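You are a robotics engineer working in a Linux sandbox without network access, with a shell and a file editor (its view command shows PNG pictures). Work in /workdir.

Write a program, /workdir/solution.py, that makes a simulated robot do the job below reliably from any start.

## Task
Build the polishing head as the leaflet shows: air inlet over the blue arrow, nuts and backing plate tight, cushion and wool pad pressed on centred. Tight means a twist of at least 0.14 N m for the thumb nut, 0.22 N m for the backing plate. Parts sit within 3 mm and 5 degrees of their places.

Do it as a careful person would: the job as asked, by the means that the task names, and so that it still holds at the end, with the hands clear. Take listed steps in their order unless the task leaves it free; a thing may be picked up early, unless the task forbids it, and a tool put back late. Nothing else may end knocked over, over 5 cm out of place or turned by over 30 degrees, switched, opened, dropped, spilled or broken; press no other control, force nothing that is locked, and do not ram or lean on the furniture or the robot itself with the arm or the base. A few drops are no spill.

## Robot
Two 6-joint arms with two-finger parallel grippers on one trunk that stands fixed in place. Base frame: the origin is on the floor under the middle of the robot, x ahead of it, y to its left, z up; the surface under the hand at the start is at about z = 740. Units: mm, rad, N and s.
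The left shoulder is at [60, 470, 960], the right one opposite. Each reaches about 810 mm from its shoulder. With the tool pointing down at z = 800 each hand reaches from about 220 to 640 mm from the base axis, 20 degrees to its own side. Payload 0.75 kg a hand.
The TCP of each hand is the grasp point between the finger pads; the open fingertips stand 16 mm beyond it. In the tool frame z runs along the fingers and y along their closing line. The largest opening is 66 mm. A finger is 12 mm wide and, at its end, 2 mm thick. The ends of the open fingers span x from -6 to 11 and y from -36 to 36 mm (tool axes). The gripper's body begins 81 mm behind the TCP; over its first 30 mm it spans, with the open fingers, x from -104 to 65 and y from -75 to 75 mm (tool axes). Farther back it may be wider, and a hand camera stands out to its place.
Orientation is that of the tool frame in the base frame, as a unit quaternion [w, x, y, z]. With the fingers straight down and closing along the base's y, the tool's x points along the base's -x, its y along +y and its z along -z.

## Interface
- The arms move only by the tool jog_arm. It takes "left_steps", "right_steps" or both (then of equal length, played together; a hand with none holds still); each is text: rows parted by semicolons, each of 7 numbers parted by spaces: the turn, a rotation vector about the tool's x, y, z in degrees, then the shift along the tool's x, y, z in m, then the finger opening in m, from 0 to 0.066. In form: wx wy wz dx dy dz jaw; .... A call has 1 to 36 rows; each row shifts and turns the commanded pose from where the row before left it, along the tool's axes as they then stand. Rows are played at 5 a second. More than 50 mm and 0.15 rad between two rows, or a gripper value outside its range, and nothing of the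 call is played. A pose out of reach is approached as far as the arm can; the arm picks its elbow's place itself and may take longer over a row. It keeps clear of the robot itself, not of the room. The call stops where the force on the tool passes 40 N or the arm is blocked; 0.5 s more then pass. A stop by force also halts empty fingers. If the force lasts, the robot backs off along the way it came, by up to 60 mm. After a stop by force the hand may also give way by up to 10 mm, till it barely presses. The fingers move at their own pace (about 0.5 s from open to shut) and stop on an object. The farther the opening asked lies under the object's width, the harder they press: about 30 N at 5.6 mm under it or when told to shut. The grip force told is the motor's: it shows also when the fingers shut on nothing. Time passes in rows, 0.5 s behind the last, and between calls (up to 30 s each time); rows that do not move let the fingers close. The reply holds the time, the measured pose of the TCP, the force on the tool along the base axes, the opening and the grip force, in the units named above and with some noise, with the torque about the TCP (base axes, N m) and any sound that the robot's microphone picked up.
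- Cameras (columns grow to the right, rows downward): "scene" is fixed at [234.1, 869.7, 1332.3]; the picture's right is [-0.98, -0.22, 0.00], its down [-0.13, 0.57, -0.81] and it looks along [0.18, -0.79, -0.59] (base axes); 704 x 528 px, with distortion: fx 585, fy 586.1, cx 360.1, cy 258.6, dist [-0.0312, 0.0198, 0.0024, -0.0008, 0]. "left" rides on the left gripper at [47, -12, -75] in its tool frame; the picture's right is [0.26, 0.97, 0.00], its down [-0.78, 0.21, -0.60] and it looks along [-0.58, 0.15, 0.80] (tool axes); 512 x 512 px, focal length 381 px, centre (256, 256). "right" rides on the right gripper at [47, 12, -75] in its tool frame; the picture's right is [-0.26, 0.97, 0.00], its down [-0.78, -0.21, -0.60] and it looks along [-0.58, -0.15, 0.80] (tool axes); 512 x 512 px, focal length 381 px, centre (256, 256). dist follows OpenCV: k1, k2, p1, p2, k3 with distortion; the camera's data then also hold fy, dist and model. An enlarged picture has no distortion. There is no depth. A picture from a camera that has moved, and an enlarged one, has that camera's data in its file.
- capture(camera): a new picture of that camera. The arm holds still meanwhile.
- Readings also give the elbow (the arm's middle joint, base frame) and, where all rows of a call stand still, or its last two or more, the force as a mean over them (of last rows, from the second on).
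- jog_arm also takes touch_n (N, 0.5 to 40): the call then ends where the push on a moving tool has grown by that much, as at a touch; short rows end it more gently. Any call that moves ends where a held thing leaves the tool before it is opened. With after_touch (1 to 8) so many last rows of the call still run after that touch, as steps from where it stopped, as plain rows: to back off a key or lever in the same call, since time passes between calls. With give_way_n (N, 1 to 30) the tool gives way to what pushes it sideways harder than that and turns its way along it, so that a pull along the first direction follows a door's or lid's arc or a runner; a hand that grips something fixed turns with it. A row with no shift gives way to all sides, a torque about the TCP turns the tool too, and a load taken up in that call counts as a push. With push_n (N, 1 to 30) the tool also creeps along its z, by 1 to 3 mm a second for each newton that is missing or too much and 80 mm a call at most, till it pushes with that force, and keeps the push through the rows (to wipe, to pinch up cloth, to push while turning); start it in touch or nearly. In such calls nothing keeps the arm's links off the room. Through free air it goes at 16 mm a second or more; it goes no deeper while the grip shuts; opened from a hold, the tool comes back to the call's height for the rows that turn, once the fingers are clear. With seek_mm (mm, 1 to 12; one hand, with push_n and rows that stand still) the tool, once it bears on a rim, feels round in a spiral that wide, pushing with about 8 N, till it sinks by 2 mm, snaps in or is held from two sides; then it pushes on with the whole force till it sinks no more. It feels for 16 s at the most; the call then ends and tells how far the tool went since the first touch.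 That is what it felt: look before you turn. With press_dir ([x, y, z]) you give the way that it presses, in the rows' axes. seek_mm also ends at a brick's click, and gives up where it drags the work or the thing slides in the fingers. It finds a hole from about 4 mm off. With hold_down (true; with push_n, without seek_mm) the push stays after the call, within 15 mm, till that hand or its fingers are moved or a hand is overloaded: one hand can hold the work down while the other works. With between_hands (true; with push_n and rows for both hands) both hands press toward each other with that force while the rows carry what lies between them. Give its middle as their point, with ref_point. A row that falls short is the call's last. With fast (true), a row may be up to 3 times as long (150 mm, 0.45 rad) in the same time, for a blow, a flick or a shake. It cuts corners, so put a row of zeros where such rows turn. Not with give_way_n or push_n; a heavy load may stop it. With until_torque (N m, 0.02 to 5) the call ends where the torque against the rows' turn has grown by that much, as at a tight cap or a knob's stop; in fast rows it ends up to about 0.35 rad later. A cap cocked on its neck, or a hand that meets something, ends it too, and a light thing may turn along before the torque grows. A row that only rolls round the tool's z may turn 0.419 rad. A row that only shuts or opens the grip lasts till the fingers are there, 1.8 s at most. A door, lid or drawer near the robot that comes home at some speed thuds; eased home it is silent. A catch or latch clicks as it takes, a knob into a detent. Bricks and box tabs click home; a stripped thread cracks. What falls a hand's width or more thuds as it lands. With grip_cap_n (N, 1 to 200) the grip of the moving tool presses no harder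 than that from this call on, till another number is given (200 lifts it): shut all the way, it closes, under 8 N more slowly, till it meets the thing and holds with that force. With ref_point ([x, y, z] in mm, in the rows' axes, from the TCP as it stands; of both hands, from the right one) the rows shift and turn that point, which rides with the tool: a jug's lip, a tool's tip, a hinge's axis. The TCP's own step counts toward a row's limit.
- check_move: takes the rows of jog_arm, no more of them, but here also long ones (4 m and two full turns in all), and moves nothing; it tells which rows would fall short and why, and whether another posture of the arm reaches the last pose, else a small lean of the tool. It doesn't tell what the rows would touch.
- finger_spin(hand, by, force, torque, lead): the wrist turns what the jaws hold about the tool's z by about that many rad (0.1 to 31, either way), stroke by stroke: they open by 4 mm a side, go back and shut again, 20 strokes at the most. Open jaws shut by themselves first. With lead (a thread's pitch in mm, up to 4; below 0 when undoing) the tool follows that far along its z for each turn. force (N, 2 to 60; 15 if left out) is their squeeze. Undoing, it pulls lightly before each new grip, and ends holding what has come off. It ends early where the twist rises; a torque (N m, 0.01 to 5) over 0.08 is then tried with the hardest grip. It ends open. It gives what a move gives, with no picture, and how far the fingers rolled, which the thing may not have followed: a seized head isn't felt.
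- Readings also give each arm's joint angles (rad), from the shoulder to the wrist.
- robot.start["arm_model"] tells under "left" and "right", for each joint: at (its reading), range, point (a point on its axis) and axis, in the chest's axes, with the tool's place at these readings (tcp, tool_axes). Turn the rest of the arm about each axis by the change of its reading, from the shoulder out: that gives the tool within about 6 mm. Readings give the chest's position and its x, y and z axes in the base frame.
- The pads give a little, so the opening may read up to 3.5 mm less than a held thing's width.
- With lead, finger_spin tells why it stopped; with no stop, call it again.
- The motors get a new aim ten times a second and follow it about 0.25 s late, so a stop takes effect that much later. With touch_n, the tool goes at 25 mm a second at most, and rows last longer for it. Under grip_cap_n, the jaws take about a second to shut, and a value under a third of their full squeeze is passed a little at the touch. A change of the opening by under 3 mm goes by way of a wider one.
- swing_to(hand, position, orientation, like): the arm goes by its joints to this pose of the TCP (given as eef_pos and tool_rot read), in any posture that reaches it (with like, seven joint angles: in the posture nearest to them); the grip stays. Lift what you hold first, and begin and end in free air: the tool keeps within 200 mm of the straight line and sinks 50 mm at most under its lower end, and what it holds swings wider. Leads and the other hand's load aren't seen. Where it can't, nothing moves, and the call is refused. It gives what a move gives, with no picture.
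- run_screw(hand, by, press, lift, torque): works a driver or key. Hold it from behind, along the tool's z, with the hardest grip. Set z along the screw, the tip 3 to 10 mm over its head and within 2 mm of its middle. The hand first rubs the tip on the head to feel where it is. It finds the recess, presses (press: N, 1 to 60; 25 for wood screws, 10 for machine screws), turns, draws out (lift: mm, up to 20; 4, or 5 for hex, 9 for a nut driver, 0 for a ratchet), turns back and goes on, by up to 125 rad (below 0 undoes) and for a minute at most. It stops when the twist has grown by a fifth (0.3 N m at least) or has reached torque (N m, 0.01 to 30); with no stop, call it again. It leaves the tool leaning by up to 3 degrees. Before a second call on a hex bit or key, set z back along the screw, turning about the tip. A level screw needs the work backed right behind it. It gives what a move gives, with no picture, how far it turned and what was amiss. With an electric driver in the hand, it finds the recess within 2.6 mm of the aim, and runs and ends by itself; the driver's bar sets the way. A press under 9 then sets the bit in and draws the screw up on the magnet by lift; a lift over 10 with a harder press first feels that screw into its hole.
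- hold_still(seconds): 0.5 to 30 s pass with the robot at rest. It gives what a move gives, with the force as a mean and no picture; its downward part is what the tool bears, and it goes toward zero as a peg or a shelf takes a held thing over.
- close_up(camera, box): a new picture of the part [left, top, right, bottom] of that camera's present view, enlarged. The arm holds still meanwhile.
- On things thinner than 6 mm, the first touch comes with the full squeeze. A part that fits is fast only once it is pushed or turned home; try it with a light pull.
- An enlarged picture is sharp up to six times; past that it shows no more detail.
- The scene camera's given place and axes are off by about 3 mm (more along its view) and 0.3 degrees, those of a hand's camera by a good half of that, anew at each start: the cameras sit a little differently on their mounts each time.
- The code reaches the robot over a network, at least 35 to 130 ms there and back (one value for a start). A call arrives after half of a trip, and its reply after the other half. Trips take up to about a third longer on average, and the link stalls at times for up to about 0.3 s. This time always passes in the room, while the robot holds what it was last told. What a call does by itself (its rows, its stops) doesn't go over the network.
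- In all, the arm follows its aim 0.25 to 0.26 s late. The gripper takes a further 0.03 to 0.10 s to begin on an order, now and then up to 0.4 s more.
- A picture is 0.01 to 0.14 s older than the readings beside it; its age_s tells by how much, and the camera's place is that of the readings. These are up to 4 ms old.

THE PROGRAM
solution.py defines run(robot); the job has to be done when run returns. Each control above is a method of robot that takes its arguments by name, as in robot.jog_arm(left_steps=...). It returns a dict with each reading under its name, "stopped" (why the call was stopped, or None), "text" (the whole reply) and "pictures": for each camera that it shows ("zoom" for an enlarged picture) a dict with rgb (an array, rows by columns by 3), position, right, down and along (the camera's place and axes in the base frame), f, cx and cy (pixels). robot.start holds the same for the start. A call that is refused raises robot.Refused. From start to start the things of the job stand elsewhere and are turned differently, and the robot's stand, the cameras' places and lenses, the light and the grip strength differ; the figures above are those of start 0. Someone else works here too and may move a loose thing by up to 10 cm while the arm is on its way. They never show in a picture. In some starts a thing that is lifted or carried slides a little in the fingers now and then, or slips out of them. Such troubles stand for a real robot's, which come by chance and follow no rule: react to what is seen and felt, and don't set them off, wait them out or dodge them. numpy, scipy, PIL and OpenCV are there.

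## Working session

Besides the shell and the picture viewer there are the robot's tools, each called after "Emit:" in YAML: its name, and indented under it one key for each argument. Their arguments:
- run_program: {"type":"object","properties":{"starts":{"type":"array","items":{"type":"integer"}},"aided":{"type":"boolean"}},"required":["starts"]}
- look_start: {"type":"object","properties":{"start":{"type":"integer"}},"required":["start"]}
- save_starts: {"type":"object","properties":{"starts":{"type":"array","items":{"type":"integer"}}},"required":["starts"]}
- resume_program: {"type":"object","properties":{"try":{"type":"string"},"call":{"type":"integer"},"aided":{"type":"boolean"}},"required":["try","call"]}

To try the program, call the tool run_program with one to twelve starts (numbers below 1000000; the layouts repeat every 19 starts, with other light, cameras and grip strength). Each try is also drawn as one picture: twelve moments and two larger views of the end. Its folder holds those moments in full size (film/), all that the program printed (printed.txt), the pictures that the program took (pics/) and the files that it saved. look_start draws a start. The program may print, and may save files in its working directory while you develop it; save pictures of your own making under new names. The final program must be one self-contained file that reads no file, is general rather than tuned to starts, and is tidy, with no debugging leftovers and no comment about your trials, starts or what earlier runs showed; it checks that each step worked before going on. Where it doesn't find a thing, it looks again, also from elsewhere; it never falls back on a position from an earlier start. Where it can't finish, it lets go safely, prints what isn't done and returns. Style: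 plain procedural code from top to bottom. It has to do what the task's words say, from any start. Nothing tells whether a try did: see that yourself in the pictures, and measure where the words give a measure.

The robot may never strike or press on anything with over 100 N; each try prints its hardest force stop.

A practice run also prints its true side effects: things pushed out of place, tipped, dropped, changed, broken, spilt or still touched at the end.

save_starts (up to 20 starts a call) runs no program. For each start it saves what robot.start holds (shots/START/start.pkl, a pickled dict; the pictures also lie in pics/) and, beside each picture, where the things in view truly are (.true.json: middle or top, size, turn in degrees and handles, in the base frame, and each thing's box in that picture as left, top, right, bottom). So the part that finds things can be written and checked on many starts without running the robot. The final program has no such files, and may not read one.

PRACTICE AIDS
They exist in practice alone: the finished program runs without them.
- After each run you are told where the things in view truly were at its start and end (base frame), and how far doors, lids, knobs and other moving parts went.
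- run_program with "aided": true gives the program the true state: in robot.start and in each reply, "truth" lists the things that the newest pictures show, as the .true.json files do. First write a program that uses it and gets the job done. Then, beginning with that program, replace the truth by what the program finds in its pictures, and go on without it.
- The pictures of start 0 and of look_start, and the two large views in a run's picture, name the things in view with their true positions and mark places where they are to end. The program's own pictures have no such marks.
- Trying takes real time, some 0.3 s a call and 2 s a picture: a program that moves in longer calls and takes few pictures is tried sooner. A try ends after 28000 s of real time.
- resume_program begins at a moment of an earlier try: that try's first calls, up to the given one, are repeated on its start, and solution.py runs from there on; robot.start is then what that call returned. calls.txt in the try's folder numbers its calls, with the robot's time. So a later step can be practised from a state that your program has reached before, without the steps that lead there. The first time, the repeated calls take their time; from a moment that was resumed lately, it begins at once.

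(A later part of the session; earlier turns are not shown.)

```bash
cd /workdir/dev; cat arm.py plan.py
```

```text
# ---------------------------------------------------------------- arm model
# Poses are true ones in the base frame unless they are called "read".
# The error terms are: 6 joint offsets (degrees), a twist of the tool,
# 3 sags under the arm's weight, and a shift of the shoulder.

ERROR_MEAN = np.r_[np.zeros(12), 0.7, 0.55, 0.15, np.zeros(3)]
ERROR_SIGMA = np.r_[[2.5] * 6, [1.0] * 3, [0.3] * 3, 0.3, 0.3, 0.1, 1.5, 1.5, 1.5]
JOINTS = [0, 1, 3, 4, 5, 6]
HANDS = ('left', 'right')
TIP = np.array([3.7, 0, 16])  # between the ends of the fingers, in the tool frame
WRIST = np.array([0, 0, -200])
world = {}
arms = {}


def forward(hand, q):
    """Tool pose by the arm model, with each joint's point and axis."""
    arm, T, joints = arms[hand], shift(*world['chest']), []
    for point, axis, angle in zip(arm['points'], arm['axes'], q - arm['at']):
        joints.append((apply(T, point), T[:3, :3] @ axis))
        R = cv2.Rodrigues(axis * angle)[0]
        T = T @ pose(R, point - R @ point)
    return T @ arm['tool'], np.array(joints)


def jacobian(T, joints):
    return np.c_[np.cross(joints[:, 1], T[:3, 3] - joints[:, 0]), joints[:, 1]].T


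def inverse(hand, goal, q):
    for _ in range(30):
        T, joints = forward(hand, q)
        miss = np.r_[goal[:3, 3] - T[:3, 3], 200 * rotvec(goal[:3, :3] @ T[:3, :3].T)]
        if norm(miss) < 0.01:
            break
        J = jacobian(T, joints) * np.c_[[1, 1, 1, 200, 200, 200]]
        step = np.linalg.solve(J.T @ J + 4 * np.eye(6), J.T @ miss)
        q = q + step * min(1, 0.3 / np.abs(step).max())
        q[2] = max(q[2], arms[hand]['straight'] + 0.05)
    return q


def joint_errors(T, joints, error):
    levers = (np.cross(apply(T, [-12, 0, -110]) - joints[:, 0], -UP) * joints[:, 1]).sum(axis=1)
    return np.radians(error[:6] + np.r_[0, error[12:15] / [500, 300, 30], 0, 0] * levers)


def true_from_read(hand, read, q, error):
    T, joints = forward(hand, q)
    bent = forward(hand, q + joint_errors(T, joints, error))[0]
    return shift(*error[15:]) @ bent @ inv(T) @ read @ twist(error[6:12])


def joints_for(hand, goal, q):
    """The joint readings at which the tool truly is at goal."""
    error = arms[hand]['error']
    q = inverse(hand, shift(*-error[15:]) @ goal @ inv(twist(error[6:12])), q)
    return q - joint_errors(*forward(hand, q), error)


def reading(name, hand):
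    return world['reply'][hand + '_' + name]


def read_pose(hand):
    w, x, y, z = reading('tool_rot', hand)
    return pose(Rotation.from_quat([x, y, z, w]).as_matrix(), reading('eef_pos', hand))


def read_joints(hand):
    return inverse(hand, read_pose(hand), np.array(reading('joint angles', hand))[JOINTS])


def tool_pose(hand):
    return true_from_read(hand, read_pose(hand), read_joints(hand), arms[hand]['error'])


def camera_pose(hand):
    return tool_pose(hand) @ arms[hand]['eye']


def picture_pose(pic):
    U, _, V = np.linalg.svd(np.c_[pic['right'], pic['down'], pic['along']])
    return pose(U @ V, pic['position'])


def set_up(robot):
    world.update(robot=robot, reply=robot.start, lenses=robot.start['pictures'], heard='',
                 chest=np.array(robot.start['chest position']))
    for hand, side in zip(HANDS, (1, -1)):
        model = robot.start['arm_model'][hand]
        points, at = np.array(model['point'])[JOINTS], np.array(model['at'])[JOINTS]
        U, _, V = np.linalg.svd(np.array(model['tool_axes']).T)
        bend = np.arccos(unit(points[2] - points[1]) @ unit(points[4] - points[2]))
        arm = arms[hand] = {
            'points': points, 'axes': unit(np.array(model['axis'])[JOINTS]), 'at': at,
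            'tool': pose(U @ V, model['tcp']), 'straight': at[2] - bend, 'side': side,
            'shoulder': points[1] + world['chest'], 'error': ERROR_MEAN.copy(), 'views': [],
            'jaw': 66.0, 'friction': np.zeros(6), 'bias': np.zeros(6)}
        arm['eye'] = inv(read_pose(hand)) @ picture_pose(robot.start['pictures'][hand])
        start_afresh(hand)


def start_afresh(hand):
    """Take the arm's present pose as its aim."""
    q = read_joints(hand)
    arms[hand].update(aim=q, want=q, commanded=forward(hand, q)[0], goal=tool_pose(hand),
                      trim=np.zeros(6), way=np.zeros(6), drag=np.zeros(6))


def tool_at(p, azimuth, tilt):
    """Tool pose with its tip at p and level fingers that lean by tilt towards the azimuth."""
    return pose(rot_z(azimuth) @ rot([0, np.pi - np.radians(tilt), 0]), p) @ shift(*-TIP)


def outward(hand, p):
    return heading(np.asarray(p)[:2] - arms[hand]['shoulder'][:2])


def stretch(hand, T):
    return norm(apply(T, WRIST) - arms[hand]['shoulder'])


def within_reach(hand, T, most=590):
    """The pose T, drawn in towards the shoulder if the arm would be too straight."""
    out = apply(T, WRIST) - arms[hand]['shoulder']
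    excess = norm(out[:2]) - np.sqrt(most ** 2 - out[2] ** 2)
    return shift(*-max(excess, 0) * unit(out[:2]), 0) @ T


# ---------------------------------------------------------------- moving
# The joints trail their aim by their friction, so the aim leads the wanted angle
# by that much; what error is left is trimmed out from the readings.

class Trouble(Exception):
    """A step did not work."""


def call(name, **arguments):
    try:
        reply = getattr(world['robot'], name)(**arguments)
    except world['robot'].Refused as refusal:
        for hand in HANDS:
            start_afresh(hand)
        raise Trouble('%s was refused: %s' % (name, refusal))
    if 'left_eef_pos' in reply:
        world['reply'] = reply
    world['heard'] += ''.join(line for line in reply['text'].split('\n') if 'heard' in line)
    return reply


def send(hand, aims, jaw=None, **options):
    """Send the motors' aim through these joint angles; a new opening of the fingers comes first."""
    arm, rows = arms[hand], []
    if jaw is not None and jaw != arm['jaw']:
        arm['jaw'], aims = jaw, [arm['aim']] + aims
    for q in aims:
        whole = untwist(inv(forward(hand, arm['aim'])[0]) @ forward(hand, q)[0])
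        parts = int(max(norm(whole[:3]) / 42, norm(whole[3:]) / 7.5)) + 1
        for q in np.linspace(arm['aim'], q, parts + 1)[1:]:
            step = inv(arm['commanded']) @ forward(hand, q)[0]
            turn, stride = rotvec(step).round(4), step[:3, 3].round(1)  # rows are played to this fineness
            rows.append(' '.join('%.6f' % v for v in (*np.degrees(turn), *stride / 1000, arm['jaw'] / 1000)))
            arm.update(aim=q, commanded=arm['commanded'] @ pose(rot(turn), stride))
    for first in range(0, len(rows), 36):
        stopped = call('jog_arm', **{hand + '_steps': ';'.join(rows[first:first + 36])}, **options)['stopped']
        if stopped:
            start_afresh(hand)
            raise Trouble('the %s arm was stopped: %s' % (hand, stopped))


def shoulder_load(hand, q):
    """How the shoulder's friction and its sag grow as the arm reaches out."""
    lever = norm(forward(hand, q)[0][:2, 3] - arms[hand]['shoulder'][:2]) / 550
    return np.array([1, min(1.15, 0.25 + 0.8 * lever), 1, 1, 1, 1]), np.array([0, -0.018 * lever, 0, 0, 0, 0])


def aim_for(hand, q):
    arm = arms[hand]
    scale, sag = shoulder_load(hand, q)
    return q + sag + arm['bias'] + arm['trim'] + (0.72 * arm['way'] + 0.28 * arm['drag']) * arm['friction'] * scale


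def note_turning(arm, dq):
    """Most of a joint's friction changes sides at once, the rest as it goes on."""
    arm['way'] = np.where(np.abs(dq) > 0.0006, np.sign(dq), arm['way'])
    arm['drag'] = np.sign(dq) + (arm['drag'] - np.sign(dq)) * np.exp(-np.abs(dq) / 0.01)


def follow(hand, poses, jaw=None, **options):
    arm, aims = arms[hand], []
    for T in poses:
        q = joints_for(hand, within_reach(hand, T, 597), arm['want'])
        note_turning(arm, q - arm['want'])
        arm.update(want=q, goal=T)
        aims.append(aim_for(hand, q))
    send(hand, aims, jaw, **options)


def between(A, B, step):
    turn = rotvec(B[:3, :3] @ A[:3, :3].T)
    n = int(max(norm(B[:3, 3] - A[:3, 3]) / step, norm(turn) / min(0.11, step / 150))) + 1
    return [pose(rot(turn * k / n) @ A[:3, :3], A[:3, 3] + (B[:3, 3] - A[:3, 3]) * k / n)
            for k in range(1, n + 1)]


def move(hand, goal, jaw=None, step=20, **options):
    """A straight move that slows down at its end."""
    poses = [arms[hand]['goal']] + between(arms[hand]['goal'], goal, step)
    return follow(hand, poses[1:-1] + between(poses[-2], goal, step / 3), jaw, **options)


def lean_of(hand, T):
    """The tip's place, the tool's azimuth from the outward direction, and its lean."""
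    tip, azimuth = apply(T, TIP), heading(T[:3, 1]) - 90
    return tip, wrap(azimuth - outward(hand, tip)), np.degrees(np.arctan2(-T[2, 0], -T[2, 2]))


def way_across(hand, start, goal, pace):
    """Tool poses from start to goal, with the tip on a straight line and the wrist turning the way that it can."""
    (a, turn_a, tilt_a), (b, turn_b, tilt_b) = lean_of(hand, start), lean_of(hand, goal)
    n = int(max(norm((b - a)[:2]) / 35, abs(turn_b - turn_a) / 6, abs(tilt_b - tilt_a) / 4) / pace) + 2
    return [tool_at(tip, outward(hand, tip) + turn, tilt) for tip, turn, tilt
            in zip(np.linspace(a, b, n), np.linspace(turn_a, turn_b, n), np.linspace(tilt_a, tilt_b, n))]


def go_by(hand, way, goal, jaw=None, pace=1.0):
    """Go through the poses of the way and then to the goal, slowing down at the end."""
    poses = [arms[hand]['goal']]
    for T in way:
        poses += between(poses[-1], within_reach(hand, T), (22 if len(poses) == 1 else 50) * pace)
    poses += between(poses[-1], goal, 18 * pace)
    arms[hand]['trim'] = np.zeros(6)
    follow(hand, poses[1:-1] + between(poses[-2], goal, 6), jaw)


def travel(hand, goal, height, jaw=None):
    """Go up, across with the tip at least this high, and down to the goal."""
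    ends = [raised(T, max(0, height - apply(T, TIP)[2])) for T in (arms[hand]['goal'], goal)]
    go_by(hand, way_across(hand, *ends, 1.0), goal, jaw)


def miss(hand, point=TIP):
    """Shift of a point of the tool (mm) and turn (degrees) still wanted, in base axes."""
    T, goal = tool_pose(hand), arms[hand]['goal']
    return np.r_[apply(goal, point) - apply(T, point), np.degrees(rotvec(goal[:3, :3] @ T[:3, :3].T))]


def trim(hand, point, error):
    """Change the aim to take out this error, sparing the joints that stick most."""
    arm = arms[hand]
    T, joints = forward(hand, read_joints(hand))
    scale = np.array([0.15, 0.15, 0.7, 0.35, 0.35, 0.35])
    J = jacobian(T @ shift(*point), joints) * np.c_[[1, 1, 1, 57.3, 57.3, 57.3]] / scale[:, None]
    freedom = np.array([4, 5, 8, 10, 10, 20]) * 1e-3
    for _ in range(2):
        dq = np.linalg.solve(J.T @ J + np.diag(freedom ** -2.0), J.T @ (error / scale))
        stuck = (dq * arm['way'] < 0) & (np.abs(dq) < 0.3 * arm['friction'])
        freedom[stuck] = 1e-6
    note_turning(arm, dq)
    arm['trim'] = np.clip(arm['trim'] + 0.8 * dq, -0.06, 0.06)


def settle(hand, point=TIP, side=0.4, height=1.0, turn=0.8, tries=8):
    """Work the tool onto its goal in free air."""
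    for _ in range(tries):
        error = miss(hand, point)
        if norm(error[:2]) < side and abs(error[2]) < height and norm(error[3:]) < turn:
            return True
        trim(hand, point, error)
        send(hand, [aim_for(hand, arms[hand]['want'])] * 2)
    return False


def measure_friction(hand):
    """Swing each joint to and fro a little and see how far it trails."""
    arm, lags = arms[hand], []
    for way in (-1, 1, -1, 1, -1):
        send(hand, [arm['want'] + way * 0.05 * k for k in (-0.4, 0.1, 0.5, 0.75, 0.9, 1)])
        lags.append(arm['aim'] - read_joints(hand))
    ahead, back = np.mean(lags[1::2], axis=0), np.mean(lags[2::2], axis=0)
    scale, sag = shoulder_load(hand, arm['want'])
    friction = np.maximum(ahead - back, 0) / 2 / scale
    arm.update(friction=np.minimum(friction, [0.006, 0.03, 0.015, 0.003, 0.003, 0.004]),
               bias=(ahead + back) / 2 - sag, trim=np.zeros(6), way=np.ones(6), drag=np.ones(6))
    log('friction', 1000 * friction, 1000 * arm['bias'])
    follow(hand, [arm['goal']] * 2)


def set_jaw(hand, jaw, **options):
    send(hand, [arms[hand]['aim']], jaw, **options)
    return reading('grip_width', hand)

# ---------------------------------------------------------------- planning the grasps
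# width: across the grip; wall: the heights between which the fingers can hold it;
# turn: the period of its symmetry; entry: how far over its seat it meets the work;
# solids: upright cylinders (x, y, r, top) that bound it.

KINDS = {
    'motor': dict(width=23.0, wall=(57.7, 76), height=97, turn=360, entry=8,
                  solids=[(0, 0, 23, 58), (0, 0, 12, 78), (0, 0, 4, 96.5), (32, 0, 9, 37)]),
    'clamp': dict(width=33.5, wall=(6, 19), height=19, turn=120, entry=20,
                  solids=[(0, 0, 31, 6), (0, 0, 17, 19)] + [(*hole * 0.8, 19, 6) for hole in STUDS]),
    'nut': dict(width=19.8, wall=(0, 13), height=14, turn=0, entry=6.3, solids=[(0, 0, 10, 14)]),
    'guard': dict(width=58.0, wall=(0, 17), height=17, turn=0, entry=19.5, solids=[(0, 0, 29, 17)]),
    'plate': dict(width=51.4, wall=(13, 29), height=30, turn=0, entry=11, solids=[(0, 0, 26, 30)]),
    'cushion': dict(width=52.0, wall=(0, 11), height=12, turn=0, entry=2, solids=[(0, 0, 26, 12)]),
    'pad': dict(width=57.5, wall=(0, 13), height=18, turn=0, entry=2, solids=[(0, 0, 29, 18)]),
}
# The parts in the leaflet's order, with where each is set down in the mounting flange's frame.
SEATS = ([('motor', pose(rot_z(180), [0, 0, 11])), ('clamp', shift(0, 0, 68.7))]
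         + [('nut', shift(*stud, 80.7)) for stud in STUDS]
         + [('guard', shift(0, 0, 88.7)), ('plate', shift(0, 0, 96.6)),
            ('cushion', shift(0, 0, 121.7)), ('pad', shift(0, 0, 133.7))])
FLANGE_SOLIDS = ([(0, 0, 65, 18)] + [(x, y, 26, 18) for x, y in box(-47, 47, -47, 47)]
                 + [(x, y, 3, STUD_TOP) for x, y in STUDS])
TILTS = np.array([0, 4, 8, 12, 16, 20, 24, 28, 32, 36, 39, 42, 45, 48, 52, 55])
AZIMUTHS = np.arange(0, 360, 10)
LIFTING_REACH = 580  # how far out a shoulder can raise the motor
# How a part may lie after a fall: its axis's angles from upright, the height on the axis
# at which it is then gripped, and the outline (r, z) on which it rests.
FALLS = {
    'motor': dict(tilts=(90,), middle=49, outline=[(22.5, 0), (22.5, 58), (4, 97)]),
    'nut': dict(tilts=(90, 180), middle=9, outline=[(6, 0), (9.9, 4), (9.9, 14)]),
    'guard': dict(tilts=(90, 180), middle=11, outline=[(10, 0), (29, 5), (29, 17)]),
    'plate': dict(tilts=(51, 90, 180), middle=24, outline=[(10.5, 0), (25.7, 18.8), (25.7, 30)]),
    'cushion': dict(tilts=(90, 180), middle=6, outline=[(26, 0), (26, 12)]),
    'pad': dict(tilts=(180,), middle=9, outline=[(22, 0), (28.7, 9), (22, 18)]),
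}


def rest_height(name, tilt):
    """How high the grip's middle is when the part rests with its axis at this angle."""
    r, z = np.transpose(FALLS[name]['outline'])
    return (r * abs(np.sin(np.radians(tilt))) - (z - FALLS[name]['middle']) * np.cos(np.radians(tilt))).max()


def add_fallen_kind(name, tilt):
    """A fallen part counts as a kind of its own, with its top towards -x. A swing of the hand between two
    leans stands it up, or lays a nut from its head on its side, or takes a disc far enough to fall upright."""
    middle, outline, low = FALLS[name]['middle'], FALLS[name]['outline'], rest_height(name, tilt)
    height, radius = low + rest_height(name, 180 - tilt), max(np.hypot(r, z - middle) for r, z in outline)
    leans = (28, -23) if tilt < 90 else (48, -42) if tilt == 90 or name == 'nut' else (52, -60)
    KINDS[name, tilt] = dict(width=2 * rest_height(name, 90), wall=(max(low - 11, 0), low + 6), height=height,
                             solids=[(0, 0, radius, height)], leans=leans)
    lie = shift(0, 0, low) @ pose(rot([0, -np.radians(tilt), 0])) @ shift(0, 0, -middle)
    SHAPES[name, tilt] = moved_shape(SHAPES['bare motor' if name == 'motor' else name], pose() if name == 'pad' else lie)


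def opening(kind):
    return min(66, KINDS[kind]['width'] + 16)


def radius_of(part):
    return max(norm(solid[:2]) + solid[2] for solid in KINDS[part['kind']]['solids'])


def grasp_pose(kind, p, azimuth, tilt, gap=2.2):
    """Tool pose that grips a thing standing at p deeply, with this gap under the fingertips."""
    low, high = KINDS[kind]['wall']
    height = low + gap + 5.2 * np.sin(np.radians(abs(tilt)))
    past = 0.6 * (high - height) * np.tan(np.radians(tilt))
    return tool_at(p + rot_z(azimuth) @ [past, 0, height], azimuth, tilt)


def over_tips(kind):
    """How far a gripped thing stands up between the fingers."""
    return KINDS[kind]['height'] - KINDS[kind]['wall'][0] - 2


def cylinders(things):
    """Upright cylinders (x, y, r, top) round these (pose, solids) pairs."""
    return np.array([[*apply(T, [x, y, 0])[:2], r, T[2, 3] + top] for T, solids in things for x, y, r, top in solids])


def obstacles(without=None):
    others = [part for part in world['parts'] if part is not without and part['pose'] is not None]
    return cylinders([(world['flange'], FLANGE_SOLIDS)] + [(part['pose'], KINDS[part['kind']]['solids']) for part in others])


def in_the_way(part):
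    return np.r_[obstacles(part), world['furniture']]


def distance_to(points, solids):
    """Least distance of each set of points from the cylinders."""
    aside = np.hypot(points[..., :1] - solids[:, 0], points[..., 1:2] - solids[:, 1]) - solids[:, 2]
    return np.maximum(aside, points[..., 2:] - solids[:, 3]).min(axis=(-1, -2), initial=99)


def clearance(poses, jaw, solids):
    """How far the hand stays from the cylinders at each of these tool poses."""
    pieces = hand_corners(jaw)
    R, p = poses[..., :3, :3], poses[..., None, :3, 3]
    points = [np.linspace(*np.reshape(corners, (-1, 4, 3))[:2], 5).reshape(-1, 3) for corners in pieces[:2]]
    points += [np.linspace(c[4:], np.roll(c[4:], 1, axis=0), 2, endpoint=False).reshape(-1, 3) for c in pieces]
    room = distance_to(np.concatenate(points) @ R.swapaxes(-1, -2) + p, solids)
    rims = [[x + dx, y + dy, top] for x, y, r, top in solids if r < 24 and top > p[..., 2].min() - 15
            for dx, dy in ring(r, 6 if r < 5 else 14)]
    if rims:
        rims = (np.array(rims) - p) @ R
        for planes in bulk(pieces)['solids']:
            room = np.minimum(room, (rims @ planes[:, :3].T + planes[:, 3]).max(axis=-1).min(axis=-1))
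    return room


def posture_costs(hand, poses, care):
    """What speaks against these tool poses: an arm too straight or too low, or a wrist too straight."""
    out = (poses @ np.r_[WRIST, 1])[..., :3] - arms[hand]['shoulder']
    reach = np.linalg.norm(out, axis=-1)
    slope, fold = np.arcsin(out[..., 2] / reach), np.arccos(np.minimum(reach / 606, 1))
    ahead = (unit(out[..., :2]) * poses[..., :2, 2]).sum(axis=-1)
    bend = ahead * np.sin(slope - fold) - poses[..., 2, 2] * np.cos(slope - fold)
    upper_arm = slope + fold + np.radians(arms[hand]['error'][1])
    return (care * (np.maximum(reach - 555, 0) / 15) ** 2 + (np.maximum(0.55 - bend, 0) / 0.12) ** 2
            + (np.maximum(0.23 - upper_arm, 0) / 0.03) ** 2
            + 500.0 * ((reach > 593) | (reach < 200) | (upper_arm < 0.15) | (bend < 0.3)))


def grasp_costs(kind, p, solids, jaw, care, margin, gap=2.2, azimuths=AZIMUTHS, tilts=TILTS):
    """What speaks against each grasp (hand, tilt, azimuth) of a thing standing at p."""
    poses = np.array([[grasp_pose(kind, np.zeros(3), 0, tilt, gap)] for tilt in tilts])
    poses = shift(*p) @ np.array([pose(rot_z(azimuth)) for azimuth in azimuths]) @ poses
    room = clearance(poses, jaw, solids[np.linalg.norm(solids[:, :2] - p[:2], axis=1) - solids[:, 2] < 220])
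    cost = 3 * np.maximum(1 - room / margin, 0) ** 2 + 10 * np.clip(1.5 - room, 0, 9)
    cost = cost + care * (np.c_[list(tilts)] / 24) ** 2
    turns = [np.abs(wrap(azimuths - outward(hand, p))) for hand in HANDS]
    return np.array([cost + posture_costs(hand, poses, care) + (turn / 110) ** 2 + 500.0 * (turn > 150)
                     for hand, turn in zip(HANDS, turns)])


def plan_strokes(part):
    """Hand, tilt and the two azimuths between which the fingers can swing round a screwed part."""
    kind, azimuths = part['kind'], np.arange(0, 360, 4)
    costs = grasp_costs(kind, part['pose'][:3, 3], in_the_way(part), KINDS[kind]['width'] + 7, 0.6, 4, 4.5, azimuths)
    worst = np.maximum.accumulate([np.roll(costs, -k, axis=-1) for k in range(51)])[3:]
    total = worst + 400 / azimuths[3:51, None, None, None]
    total[:, HANDS.index(world['working'])] -= 1
    span, hand, tilt, first = np.unravel_index(total.argmin(), total.shape)
    return HANDS[hand], TILTS[tilt], azimuths[first], azimuths[first] + azimuths[3 + span]


def free_spots(part, solids):
    """Places on the table, in front of the robot, where the part may be set down."""
    spots = [np.array([x, y, world['flange'][2, 3]]) for x in (320, 380, 440) for y in range(-240, 241, 60)]
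    return [spot for spot in spots if distance_to(spot[None], solids * [1, 1, 1, 9]) > radius_of(part) + 20]


def gets_shut_in(part, earlier):
    """Whether the earlier parts, once they are mounted, will make this one hard to pick up."""
    kind, solids = part['kind'], in_the_way(part)
    head = cylinders([(world['flange'] @ other['seat'], KINDS[other['kind']]['solids']) for other in earlier])
    now, later = [grasp_costs(kind, part['pose'][:3, 3], around, opening(kind), 0.3, 10).min()
                  for around in (solids, np.r_[solids, head])]
    log('shut in?', kind, now, later)
    return later > now + 2.5


def plan_leg(part, aside=False):
    """The next carry: hand, tilt, azimuth at the pick, turn on the way, and spot (None for the seat)."""
    kind, solids, seat = part['kind'], in_the_way(part), world['flange'] @ part['seat']
    places = [part['pose'][:3, 3]] + free_spots(part, solids)
    costs = np.array([grasp_costs(kind, p, solids, opening(kind), 0.3, 10) for p in places]
                     + [grasp_costs(kind, seat[:3, 3], solids, KINDS[kind]['width'] + 7, 1.0, 6)])
    n = len(AZIMUTHS)
    legs = np.array([(costs[:-1, None] + np.roll(costs, -turn, axis=-1)).min(axis=(2, 3, 4))
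                     for turn in range(n)]).transpose(1, 2, 0) + 3
    legs[:, 0] = np.inf
    if aside:
        legs[0, -1] = np.inf
    wanted = heading(seat[:3, 0]) - heading(part['pose'][:3, 0])
    left = np.full((len(costs), n), np.inf)  # cost still to come, by place and turn made so far
    left[-1] = np.where(np.abs(wrap(AZIMUTHS - wanted, KINDS[kind]['turn'] or 10)) <= 5, 0, np.inf)
    for _ in range(2):
        left[:-1] = np.array([(legs + np.roll(left, -made, axis=1)).min(axis=(1, 2)) for made in range(n)]).T
    to, turn = np.unravel_index((legs[0] + left).argmin(), left.shape)
    both = costs[0] + np.roll(costs[to], -turn, axis=-1)
    hand, tilt, azimuth = np.unravel_index(both.argmin(), both.shape)
    return dict(hand=HANDS[hand], tilt=TILTS[tilt], azimuth=AZIMUTHS[azimuth], turn=AZIMUTHS[turn],
                spot=places[to] if to < len(places) else None, cost=(legs[0] + left).min())


def plan_righting(part):
    """The carry of a fallen part to a spot where a hand has room to swing it upright, and that hand."""
    kind, solids, plans = part['kind'], in_the_way(part), []
    azimuths = heading(part['pose'][:3, 0]) + AZIMUTHS
    askew = np.where((AZIMUTHS % 180 == 0) | (kind[1] % 180 == 0), 0, np.inf)
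    here = askew + grasp_costs(kind, part['pose'][:3, 3], solids, opening(kind), 0.3, 10, azimuths=azimuths)
    for spot in free_spots(part, solids):
        there, swing = [grasp_costs(kind, spot, solids, opening(kind), 0.3, 10, azimuths=azimuths, tilts=tilts)
                        for tilts in (TILTS, KINDS[kind]['leans'])]
        swing = swing.sum(axis=1) + [[20 * (norm((spot - arms[hand]['shoulder'])[:2]) > LIFTING_REACH)] for hand in HANDS]
        for turn in range(len(AZIMUTHS)):
            both = here + np.roll(there, -turn, axis=-1)
            hand, tilt, azimuth = np.unravel_index(both.argmin(), both.shape)
            plans.append(dict(hand=HANDS[hand], tilt=TILTS[tilt], azimuth=azimuths[azimuth], spot=spot, yaw=azimuths[turn],
                              swinger=HANDS[swing[:, turn].argmin()], cost=both.min() + swing[:, turn].min()))
    return min(plans, key=lambda plan: plan['cost'])


def plan_carry(part, way):
    """The tool poses of the way, each raised so that the hand and the held part clear what stands there."""
    solids, levels = obstacles(part), TABLE + np.arange(45, 260, 5)
    places = np.array([(T @ part['held'])[:3, 3] for T in way])
    poses = np.array([[raised(T, level - place[2]) for level in levels] for T, place in zip(way, places)])
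    under = distance_to((poses @ part['held'])[..., None, :3, 3], solids + [0, 0, radius_of(part) + 10, 0])
    need = levels[((under > 18) & (clearance(poses, KINDS[part['kind']]['width'], solids) > 15)).argmax(axis=1)]
    need[[0, -1]] = np.maximum(need[[0, -1]], places[[0, -1], 2])
    apart = np.abs(np.arange(len(way)) - np.arange(len(way))[:, None])
    heights = (need - 12 * np.maximum(apart - 1, 0)).max(axis=1)
    return [raised(T, height - place[2]) for T, height, place in zip(way, heights, places)]


def plan_drawing_in(hand, part):
    """Shifts that take the held motor to where it can be lifted; none if it is there, or if no way is free."""
    p, solids, shoulder = part['pose'][:3, 3], in_the_way(part), arms[hand]['shoulder']
    if norm((p - shoulder)[:2]) < LIFTING_REACH + 5:
        return []
    outline = apply(part['pose'], [[x + dx, y + dy, 0] for x, y, r, _ in KINDS[part['kind']]['solids'] for dx, dy in ring(r + 2, 8)])
    best, best_worth = [], 0
    for aside in range(-20, 21, 2):
        end = (shoulder + rot_z(outward(hand, p) + aside) @ [LIFTING_REACH, 0, 0] - p) * [1, 1, 0]
        k = np.linspace(0, 1, int(norm(end) / 5) + 3)[1:, None]
        for bow in (0, 0.4, -0.4, 0.8, -0.8):
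            way = k * end + bow * k * (1 - k) * np.cross(UP, end)
            poses = np.array([shift(*step) @ part['pose'] @ inv(part['held']) for step in way[1::2]])
            room = np.minimum(distance_to(outline + way[1::2, None], solids), clearance(poses, KINDS[part['kind']]['width'], solids))
            worth = min(room.min(), 15) + np.minimum(room, 25).mean() - 0.03 * norm(end) * (1 + bow ** 2)
            if room.min() > 3 and worth > best_worth:
                best, best_worth = way, worth
    return best
```

```bash
cd /workdir/dev; cat see.py survey.py screw.py main.py dbg.py x2.py x3.py
```

```text
# ---------------------------------------------------------------- looking with a hand

def picture(camera):
    call('hold_still', seconds=0.5)
    return call('capture', camera=camera)['pictures'][camera]


def enlarged(camera, P):
    """A close-up round the points P, which are given in the camera's frame."""
    lens = world['lenses'][camera]
    u = pixels(lens, P)
    full = np.array(lens['rgb'].shape[1::-1])
    low, high = np.clip(u.min(axis=0), 0, full), np.clip(u.max(axis=0), 0, full)
    size = np.clip(((high - low) / full).max(), 0.17, 1) * full
    corner = np.clip((low + high - size) / 2, 0, full - size)
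    return call('close_up', camera=camera, box=[int(v) for v in (*corner, *(corner + size))])['pictures']['zoom']


def alone(kind):
    return [(SHAPES[kind], np.eye(4))]


def shapes_of(parts, frame):
    return [(SHAPES[part['kind']], inv(frame) @ part['pose']) for part in parts]


def look(hand, group, T, sigma, reach, others=(), trials=((0,) * 6,)):
    """Fit a group that is expected at T in a close-up; others are things that may hide it."""
    call('hold_still', seconds=0.5)
    camera = camera_pose(hand)
    prior = inv(camera) @ T
    P = edge_samples(group, prior)[0]
    P = apply(prior, P[::5])
    pic = enlarged(hand, np.concatenate([P + [dx, dy, 0] for dx, dy in ring(reach + 3, 4)]))
    blockers = [(bulk(hand_corners(reading('grip_width', hand))[:2]), inv(arms[hand]['eye']))]
    blockers += [(shape, inv(camera) @ A) for shape, A in others]
    fit = fit_pose(pic, group, prior, sigma, blockers, reach, trials)
    note_fit(pic, group, fit, prior, blockers)
    return {'pose': camera @ fit['pose'], 'score': fit['score'] * min(1, fit['count'] / 40),
            'pic': pic, 'camera': camera}


def view_pose(hand, p, azimuth, tilt, distance):
    """Tool pose from which the hand's camera sees p a little above the fingertips."""
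    T = tool_at(np.zeros(3), azimuth, tilt)
    camera = T @ arms[hand]['eye']
    return shift(*(p - apply(camera, unit([0, -0.15, 1]) * distance))) @ T


# ---------------------------------------------------------------- calibration

def find_eye(hand):
    """Where the hand's camera truly sits, from the open fingers in its picture."""
    arm = arms[hand]
    fit = fit_pose(picture(hand), [(finger_edges(reading('grip_width', hand)), np.eye(4))],
                   inv(arm['eye']), [3, 3, 3, 0.2, 0.2, 0.2], trials=[(0, 0, z, 0, 0, 0) for z in range(-10, 11, 2)], keep=4)
    log('eye', fit['score'], inv(fit['pose'])[:3, 3] - arm['eye'][:3, 3])
    if fit['score'] > 0.58:
        arm['eye'] = inv(fit['pose'])
    return fit['score'] > 0.58


def fit_errors():
    """Fit the arms' error terms and the mounting flange's place to all views of it."""
    def misses(x):
        W, out = pose(rot_z(x[3]), x[:3]), [[(x[2] - TABLE) / 3]]
        for hand, error in zip(HANDS, x[4:].reshape(2, -1)):
            out.append((error - ERROR_MEAN) / ERROR_SIGMA)
            for read, q, seen in arms[hand]['views']:
                out.append(untwist(inv(true_from_read(hand, read, q, error)) @ W @ seen) / ([0.7] * 3 + [0.15] * 3))
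        return np.concatenate(out)

    W = world['flange']
    x = np.r_[W[:3, 3], heading(W[:3, 0]), arms['left']['error'], arms['right']['error']]
    x = least_squares(misses, x, x_scale='jac', max_nfev=6).x
    log('calib', x[:4], np.sqrt(np.mean(misses(x) ** 2)))
    world['flange'] = pose(rot_z(x[3]), x[:3])
    for hand, error in zip(HANDS, x[4:].reshape(2, -1)):
        arms[hand]['error'] = error
        arms[hand]['goal'] = tool_pose(hand)


def wake(hand):
    """Learn the arm's friction and its camera's place, high over the table."""
    use(hand)
    p = [430, arms[hand]['side'] * 180, TABLE + 250]
    travel(hand, tool_at(p, outward(hand, p), 0), p[2], 66)
    measure_friction(hand)
    for turn in (0, 40, -40):
        travel(hand, tool_at(p, outward(hand, p) + turn, 0), p[2])
        if find_eye(hand):
            return
    raise Trouble('the %s camera does not show its fingers' % hand)


def calibrate(hand):
    """Look at the mounting flange from several sides to learn how the readings are off."""
    arm, group = arms[hand], alone('flange')
    use(hand)
    for turn, tilt, distance in ((0, 10, 330), (-50, 0, 300), (-60, 25, 260), (0, 25, 260),
                                 (60, 25, 260), (50, 0, 300), (0, -10, 250), (0, 0, 230)):
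        W = world['flange']
        T = view_pose(hand, apply(W, [0, 0, 30]), outward(hand, W[:3, 3]) + turn, tilt, distance)
        travel(hand, within_reach(hand, raised(T, max(0, TABLE + 160 - T[2, 3])), 580), TABLE + 140)
        reach, trials = 15, [(0,) * 6]
        if not arm['views']:
            reach, trials = 70, [(0, 0, z, 0, 0, yaw) for yaw in (-9, -6, -3, 0, 3, 6, 9) for z in (-10, 10)]
        seen = look(hand, group, W, [50, 50, 50, 8, 8, 8], reach, trials=trials)
        if seen['score'] < 0.55 or reach > 15:
            seen = look(hand, group, seen['pose'], [50, 50, 50, 8, 8, 8], 5)
        if seen['score'] > 0.5:
            arm['views'].append((read_pose(hand), read_joints(hand), inv(seen['pose']) @ tool_pose(hand)))
            fit_errors()
    if len(arm['views']) < 4:
        raise Trouble('the %s hand could not see the mounting flange well' % hand)

# ---------------------------------------------------------------- finding things

# Kind: colour, least and most area seen (mm2), height of its middle, yaw after which it looks much the same.
LOOKS = {
    'flange': ('grey', 5000, 18000, 17, 90), 'motor': ('olive', 600, 5000, 35, 0),
    'clamp': ('blue', 2000, 8000, 7, 120), 'nut': ('yellow', 110, 900, 9, 0),
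    'guard': ('yellow', 1400, 5500, 9, 0), 'plate': ('black', 1100, 5000, 24, 0),
    'cushion': ('red', 1100, 4500, 8, 0), 'pad': ('cream', 1200, 5500, 11, 0)}
BLUE_MARKS = {'flange': (FLANGE_TOP, 28, 52), 'motor': (31, 22, 48)}  # height, least and most radius
VIEWS = ((500, 70, -12), (330, 30, -12), (420, 430, -12), (660, 330, -5))  # x, y to the hand's side, tilt
CELLS = np.stack(np.meshgrid(np.arange(600, 900, 10.0), np.arange(-700, 700, 10.0)), axis=-1)


def colour_masks(pic):
    """Sort the pixels by their colour against that of the table."""
    r, g, b = cv2.split(np.log(cv2.GaussianBlur(pic['rgb'].astype(np.float32), (0, 0), 1.0) + 3))
    brown = (np.abs(r - g - 0.21) < 0.1) & (np.abs(b - g + 0.22) < 0.13)
    red, blue, light = [c - np.median(c[brown]) if brown.any() else c for c in (r - g, b - g, g)]
    pale = (red < -0.075) & (red > -0.35) & (blue > -0.2)
    return {'table': (np.abs(red) < 0.075) & (np.abs(blue) < 0.14), 'yellow': blue < -0.35,
            'red': red > 0.3, 'blue': (red < -0.5) & (blue > 0.4),
            'cream': pale & (blue < 0.125) & (light > 0.2), 'olive': pale & (blue < 0.125) & (light < 0.2),
            'grey': pale & (blue > 0.125) & (light > 0.1), 'black': pale & (blue > 0.125) & (light < 0.1)}


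def patches(pic, masks, camera, kind):
    """Places of the patches on the table that have this kind's colour and size."""
    colour, least, most, height, _ = LOOKS[kind]
    mask = cv2.morphologyEx(masks[colour].astype(np.uint8), cv2.MORPH_OPEN, np.ones((2, 2)))
    mask = cv2.morphologyEx(mask, cv2.MORPH_CLOSE, np.ones((5, 5)))
    count, labels, stats, middles = cv2.connectedComponentsWithStats(mask)
    places = []
    for k in range(1, count):
        ray = camera[:3, :3] @ np.r_[(middles[k] + 0.5 - [pic['cx'], pic['cy']]) / pic['f'], 1]
        depth = (world['flange'][2, 3] + height - camera[2, 3]) / min(ray[2], -0.01)
        area = stats[k, cv2.CC_STAT_AREA] * (depth / pic['f']) ** 2 / max(-ray[2], 0.01)
        if least < area < most and unit(ray)[2] < -0.55:
            distance = cv2.distanceTransform((labels != k).astype(np.uint8), cv2.DIST_L2, 3) * depth / pic['f']
            if masks['table'][(distance > 15) & (distance < 45)].mean() > 0.25:
                places.append(camera[:3, 3] + depth * ray - height * UP)
    return places


def blue_heading(seen, kind):
    """The heading, from the thing's axis, of the blue arrow or inlet in the picture; None if it doesn't show."""
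    pic, camera, (height, near, far) = seen['pic'], seen['camera'], BLUE_MARKS[kind]
    rgb = pic['rgb'].astype(float)
    rows, columns = np.nonzero(rgb[..., 2] > 1.6 * rgb[..., 0] + 10)
    rays = np.c_[columns + 0.5 - pic['cx'], rows + 0.5 - pic['cy'], np.full(len(rows), pic['f'])] @ camera[:3, :3].T
    scale = (seen['pose'][2, 3] + height - camera[2, 3]) / np.minimum(rays[:, 2], -1)
    out = (camera[:3, 3] + scale[:, None] * rays - seen['pose'][:3, 3])[:, :2]
    on = np.abs(np.linalg.norm(out, axis=1) - (near + far) / 2) < (far - near) / 2
    if (scale[on] ** 2).sum() < 45 or norm(unit(out[on]).mean(axis=0)) < 0.95:
        return None
    return heading(out[on].mean(axis=0))


def identify(hand, kind, place):
    """The pose of a thing of this kind near the place, or None if a close-up doesn't show one for sure."""
    period = LOOKS[kind][4]
    sigma = [50, 50, 50, 8, 8, 360] if kind == 'flange' else [15, 15, 2, 0.5, 0.5, 360]
    seen = look(hand, alone(kind), shift(*place), sigma, 25 if kind in BLUE_MARKS else 10,
                trials=[(0, 0, 0, 0, 0, yaw) for yaw in range(0, max(period, 1), 5)])
    if seen['score'] > 0.3 and all(norm(place - other) > 30 for other in world['doubts']):
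        world['doubts'].append(place)
    if kind in BLUE_MARKS and seen['score'] > 0.3:
        mark = blue_heading(seen, kind)
        log('mark', mark)
        if mark is None:
            return None
        T = seen['pose'] @ pose(rot_z(mark + 180 * (kind == 'flange') - heading(seen['pose'][:3, 0])))
        seen = look(hand, alone(kind), T, sigma, 5, trials=[(0, 0, 0, 0, 0, yaw) for yaw in range(-9, 10, 3)])
    log('identify', kind, place, seen['score'], heading(seen['pose'][:3, 0]))
    if seen['score'] <= 0.5:
        return None
    world['doubts'] = [other for other in world['doubts'] if norm(place - other) > 30]
    return upright(seen['pose'], place[2])


def view(hand, p, turn, tilt):
    use(hand)
    travel(hand, within_reach(hand, view_pose(hand, p, outward(hand, p) + turn, tilt, 420), 575), TABLE + 280, 66)
    pic = picture(hand)
    return hand, pic, colour_masks(pic)


def views():
    """One view of the table after another, then of the doubtful places; later rounds look from other sides."""
    for turn in (0, 50, -50):
        world['doubts'] = []
        for hand in sorted(HANDS, key=lambda hand: hand != world['working']):
            for x, y, tilt in VIEWS:
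                yield view(hand, np.array([x, arms[hand]['side'] * y, TABLE]), turn, tilt)
        for p in world['doubts'][:3]:
            yield view('left' if p[1] > 0 else 'right', p, turn, -15)


def find_flange():
    for hand, pic, masks in views():
        for place in patches(pic, masks, camera_pose(hand), 'flange'):
            T = identify(hand, 'flange', place)
            if T is not None:
                world['flange'] = T
                return
    raise Trouble('the mounting flange was not found')


def note_bare_table(hand, pic, masks):
    """Remember where the table is seen; what covers it widely counts as rising towards the back."""
    P = apply(inv(camera_pose(hand)), np.dstack([CELLS, np.full(CELLS.shape[:2], world['flange'][2, 3])]))
    world['bare'] |= cv2.remap(masks['table'].astype(np.uint8), pixels(pic, P).astype(np.float32), None,
                               cv2.INTER_NEAREST) > 0
    covered = 1 - cv2.morphologyEx(world['bare'].astype(np.uint8), cv2.MORPH_OPEN, np.ones((4, 4)))
    covered = cv2.morphologyEx(covered, cv2.MORPH_OPEN, np.ones((13, 13)), borderValue=0)
    solids = np.dstack([CELLS, 24 * covered, TABLE + 10 + 14 * covered.cumsum(axis=1).clip(0, 20)])[::3, ::3]
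    world['furniture'] = solids[solids[..., 2] > 0]


def find_parts(least_views=1):
    """Find all loose parts anew."""
    loose = [part for part in world['parts'] if not part['seated']]
    for part in loose:
        part['pose'] = None
    for count, (hand, pic, masks) in enumerate(views(), 1):
        note_bare_table(hand, pic, masks)
        for kind in dict.fromkeys(part['kind'] for part in loose):
            for place in patches(pic, masks, camera_pose(hand), kind):
                missing = [part for part in loose if part['kind'] == kind and part['pose'] is None]
                known = [part['pose'][:2, 3] for part in world['parts']
                         if part['kind'] == kind and part['pose'] is not None]
                if missing and all(norm(p - place[:2]) > 16 for p in known):
                    missing[0]['pose'] = identify(hand, kind, place)
        if count >= least_views and all(part['pose'] is not None for part in loose):
            return

# ---------------------------------------------------------------- screwing
# The fingers swing round the part's upright axis, so the tool may lean where
# the arm can't reach it from straight above. A post holds what the swings need.
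# free: turns that are made in long strokes; step: degrees between readings of the twist
# after them; twist: the reading that counts as tight, with room for the wrist's friction.

THREADS = {'nut': dict(pitch=1.0, free=5.4, step=10, twist=0.24), 'plate': dict(pitch=1.25, free=3.3, step=7, twist=0.34)}


def swing(post, azimuth, jaw, drop=0.0):
    n = int(abs(azimuth - post['azimuth']) / (7 - post['tilt'] / 10)) + 1
    follow(post['hand'], [grasp_pose(post['kind'], post['place'] - k * drop * UP,
                                     post['azimuth'] + k * (azimuth - post['azimuth']), post['tilt'], 4.5)
                          for k in np.linspace(0, 1, n + 1)[1:]], jaw)
    post.update(azimuth=azimuth, place=post['place'] - drop * UP)


def take_post(part):
    """Bring the open fingers round a part on its thread."""
    hand, tilt, end, start = part['strokes'] = part['strokes'] or plan_strokes(part)
    kind = part['kind']
    log('POST', kind, hand, tilt, end, start)
    use(hand)
    travel(hand, raised(grasp_pose(kind, part['pose'][:3, 3], start, tilt, 4.5), 22), safe_height(), KINDS[kind]['width'] + 6)
    T, error = see_seated(hand, part)
    reach_down(hand, grasp_pose(kind, T[:3, 3], start, tilt, 4.5))
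    return dict(hand=hand, kind=kind, tilt=tilt, start=start, end=end, azimuth=start, place=T[:3, 3], high=error[2])


def turn(post, part, degrees):
    """Turn the part on clockwise; tells the twist that the wrist then feels."""
    hand, kind = post['hand'], post['kind']
    drop = degrees / 360 * THREADS[kind]['pitch']
    swing(post, post['azimuth'] - degrees, 0, drop)
    if not grips(hand, kind):
        raise Trouble('the fingers slipped off the ' + kind)
    part.update(turns=part['turns'] + degrees / 360, seat=raised(part['seat'], -drop), pose=raised(part['pose'], -drop))
    twist = -np.dot(reading('torque', hand), read_pose(hand)[:3, 2]) / np.cos(np.radians(post['tilt']))
    log('  turn', part['turns'], post['azimuth'], 'w', reading('grip_width', hand), 'T', twist, miss(hand), reading('force', hand), near_truth(part))
    return twist


def swing_back(post):
    swing(post, post['start'], KINDS[post['kind']]['width'] + 6)
    settle(post['hand'], side=1.5, height=1.5, turn=2, tries=3)


def run_down(part):
    """Turn the part on in long strokes till it is nearly home."""
    post, thread = take_post(part), THREADS[part['kind']]
    while part['turns'] < thread['free'] - 0.05:
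        if post['azimuth'] != post['start']:
            swing_back(post)
        part['idle'].append(turn(post, part, min(post['start'] - post['end'], 360 * (thread['free'] - part['turns']))))
    let_go(post['hand'], part)


def tighten(part):
    """Turn the part on in short steps till the twist is high twice or starts to prise the fingers apart."""
    post, thread = take_post(part), THREADS[part['kind']]
    idle = np.clip(np.median(part['idle']), -0.1, 0.05)
    twists, widths = [0], []
    for _ in range(800 // thread['step']):
        if post['azimuth'] - thread['step'] < post['end']:
            swing_back(post)
            widths = []
        twists.append(turn(post, part, thread['step']) - idle)
        widths.append(reading('grip_width', post['hand']))
        prised = widths[-1] > min(widths) + 0.5 and max(twists[-2:]) > 0.8 * thread['twist']
        if prised or min(twists[-1], max(twists[-4:-1])) > thread['twist'] or twists[-1] > thread['twist'] + 0.08:
            log('TIGHT', part['kind'], 'idle', idle, 'turns', part['turns'], np.array(twists[-6:]), prised)
            return let_go(post['hand'], part)
    raise Trouble('the %s does not get tight' % part['kind'])

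# ---------------------------------------------------------------- the job

def survey():
    """Find the work, learn how each arm's readings are off, and find the parts."""
    find_flange()
    for hand in sorted(HANDS, key=lambda hand: hand != world['working']):
        calibrate(hand)
    find_parts(len(HANDS) * len(VIEWS))


def persist(action, *arguments, tries=5):
    for left in reversed(range(tries)):
        try:
            return action(*arguments)
        except Trouble as trouble:
            print('Setback:', trouble)
            log('TROUBLE', trouble)
            back_off()
            if not left:
                raise


def run(robot):
    set_up(robot)
    for name in FALLS:
        for tilt in FALLS[name]['tilts']:
            add_fallen_kind(name, tilt)
    parts = [dict(name=kind, kind=kind, seat=seat, pose=None, held=None, seated=False, turns=0, strokes=None, idle=[])
             for kind, seat in SEATS]
    world.update(parts=parts, working='right', flange=shift(0, 0, TABLE), furniture=np.zeros((0, 4)),
                 bare=np.zeros(CELLS.shape[:2], bool))
    motor, clamp, *nuts, guard, plate, cushion, pad = parts
    steps = [('ready the %s hand' % hand, wake, hand) for hand in HANDS] + [('find the parts', survey), ('make room', make_room)]
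    steps += [('put on the ' + part['kind'], mount, part) for part in (motor, clamp, *nuts)]
    steps += [('run a nut down', run_down, nut) for nut in nuts]
    steps += [('tighten a nut', tighten, nut) for nut in 2 * nuts[::-1]]
    steps += [('put on the guard', mount, guard), ('put on the plate', mount, plate),
              ('run the plate down', run_down, plate), ('tighten the plate', tighten, plate),
              ('press on the cushion', mount, cushion), ('press on the pad', mount, pad)]
    steps = resumed(robot, steps)
    try:
        while steps:
            checkpoint(steps)
            persist(*steps[0][1:])
            steps.pop(0)
        print('The polishing head is built.')
    except Trouble as trouble:
        print('Gave up, as %s. Not done: %s.' % (trouble, ', '.join(dict.fromkeys(step[0] for step in steps))))
    try:
        final_snap()
        park(world['working'])
    except Trouble as trouble:
        print('The hand is not parked:', trouble)

# ---- dev only
import time,traceback,sys
RECORD=[]
NAMES={'air motor':'motor','clamp flange':'clamp','thumb nut':'nut','splash guard':'guard','backing plate':'plate','foam cushion':'cushion','small wool pad':'pad'}
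FITS=[0]; LOG=[]; SAVE=[True]; RESUME=None; STOP_AT=None
def truth_pose(t):
    p=np.array([*t['centre'][:2],740.]); a=0
    if t['name']=='air motor': a=t['yaw']-90; p-=rot_z(a)@[8.5,0,0]
    if t['name']=='clamp flange': a=t['yaw']+90; p-=rot_z(a)@[10,0,0]
    return pose(rot_z(a),p)
def note_fit(pic,group,fit,prior,blockers):
    FITS[0]+=1; T=fit['pose']; d=untwist(inv(prior)@T)
    LOG.append('     fit %d call %d %.2f n%d %s'%(FITS[0],CALLS[0],fit['score'],fit['count'],d))
    kinds=lambda g:[(next((k for k in SHAPES if SHAPES[k] is s),'hand'),A) for s,A in g]
    RECORD.append(dict(n=FITS[0],group=kinds(group),blockers=kinds(blockers),prior=prior,fit=fit['pose'],score=fit['score'],jaw=reading('grip_width',world['working']),camera=camera_pose(world['working']),flange=world['flange'],truth=world.get('truth'),by=sys._getframe(2).f_code.co_name))
    if SAVE[0]:
        im=(255*(pic['rgb'][:,:,::-1]/255.)**.7).astype(np.uint8).copy()
        P,D=edge_samples(group,T); ok=in_view(pic,group,T,P,blockers)
        for p in pixels(pic,apply(T,P[ok])): cv2.circle(im,(int(p[0]*16),int(p[1]*16)),14,(0,255,0),-1,cv2.LINE_AA,4)
        cv2.putText(im,'%d %.2f n%d'%(FITS[0],fit['score'],fit['count']),(4,500),0,.6,(0,255,255),2)
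        cv2.imwrite('fit%03d.jpg'%FITS[0],im,[cv2.IMWRITE_JPEG_QUALITY,80])
def log(*a):
    LOG.append('%.0f '%world['reply']['t']+' '.join(str(np.round(x,2)) if isinstance(x,(float,np.ndarray)) else str(x) for x in a))
def dump():
    pickle.dump(RECORD,open('fits.pkl','wb'))
    open('log.txt','w').write('\n'.join(LOG)+'\n')
def checkpoint(steps):
    pickle.dump((arms,{k:v for k,v in world.items() if k not in('robot','reply','lenses')},{c:{k:(v if k!='rgb' else v.shape) for k,v in p.items() if k not in('features','oriented')} for c,p in world['lenses'].items()},len(steps),CALLS[0]),open('ck_%02d.pkl'%len(steps),'wb'))
    log('STEP',len(steps),steps[0][0],'calls',CALLS[0],'cpu %.0f'%time.process_time())
    if STOP_AT==len(steps): raise Trouble('dev stop')
def resumed(robot,steps):
    if not RESUME: return steps
    a,w,l,n,CALLS[0]=pickle.load(open(RESUME,'rb')); arms.update(a); mine=world['parts']
    for p,q in zip(mine,w.pop('parts')): p.update(q)
    for p in l.values(): p['rgb']=np.zeros(p['rgb'],np.uint8)
    world.update(w); world.update(robot=robot,reply=robot.start,lenses=l)
    return steps[-n:]
_set_up=set_up
def set_up(robot):
    if RESUME: world.update(robot=robot,reply=robot.start)
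    else: _set_up(robot)
CALLS=[0]
_call=call
def call(name,**a):
    r=_call(name,**a); CALLS[0]+=1
    if r.get('stopped'): log('STOPPED',name,r['stopped'][:75],'|',reading('grip_width',world['working']),apply(tool_pose(world['working']),TIP))
    for line in r['text'].split('\n'):
        if 'sound' in line.lower() or 'heard' in line.lower(): log('SOUND',line)
    if 'truth' in r: world['truth']=r['truth']
    return r
def truth(name): return [(t['centre'],{k:t[k] for k in t if k not in('name','centre','size','box','handles')}) for t in world.get('truth',[]) if NAMES.get(t['name'])==name]
def snap(name,p,half=90):
    lens=world['lenses']['scene']; C=inv(picture_pose(lens))
    z=enlarged('scene',apply(C,[np.array(p)+[x,y,z] for x in(-half,half) for y in(-half,half) for z in(0,2*half)]))
    cv2.imwrite('snap_%s.jpg'%name,(255*(z['rgb'][:,:,::-1]/255.)**.7).astype(np.uint8))
def final_snap():
    park(world['working']); snap('end',world['flange'][:3,3],70)
def near_truth(part):
    p=(world['flange']@part['seat'])[:2,3]
    return [(t[0],t[1].get('yaw'),t[1].get('tilt')) for t in truth(part['kind']) if norm(np.array(t[0][:2])-p)<25]
_run=run
def run(robot):
    try: _run(robot)
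    except Exception: LOG.append(traceback.format_exc()); raise
    finally: dump()
_find_parts=find_parts
def find_parts(*a):
    _find_parts(*a)
    for p in world['parts']:
        if p['pose'] is None: log('MISSING',p['kind'],truth(p['kind']))
def run_down(part): pass
def tighten(part): pass
SEATS[-2:]=[(k,raised(T,4.9)) for k,T in SEATS[-2:]]
def mount(part):
    for part in [world['parts'][k] for k in (2,5,6,7,0)]:
        n=part['name']=part['kind']; add_fallen_kind(n,0); KINDS[n,0]['leans']=(48,-42) if n in('nut','motor') else (52,-60); part['kind']=(n,0)
        try: set_upright(part)
        except Trouble as t: print(n,t); back_off(); continue
        hand=world['working']; p=apply(tool_pose(hand),TIP)*[1,1,0]+[0,0,745]
        for k,(turn,tilt) in enumerate(((0,-15),(50,10))):
            travel(hand,view_pose(hand,p,outward(hand,p)+turn,tilt,230),TABLE+140,66); picture(hand)
            t=min(truth(n),key=lambda t:norm(np.array(t[0][:2])-p[:2])); q=np.array(t[0])
            pic=enlarged(hand,apply(inv(camera_pose(hand)),[q+[x,y,0] for x,y in ring(22 if n=='nut' else 65 if n=='motor' else 45)]))
            cv2.imwrite('under_%s%d.jpg'%(n,k),(255*(pic['rgb'][:,:,::-1]/255.)**.7).astype(np.uint8))
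        print(n,p,t); part['kind']=(n,90); part['pose']=shift(q[0],q[1],741)
    raise SystemExit
```

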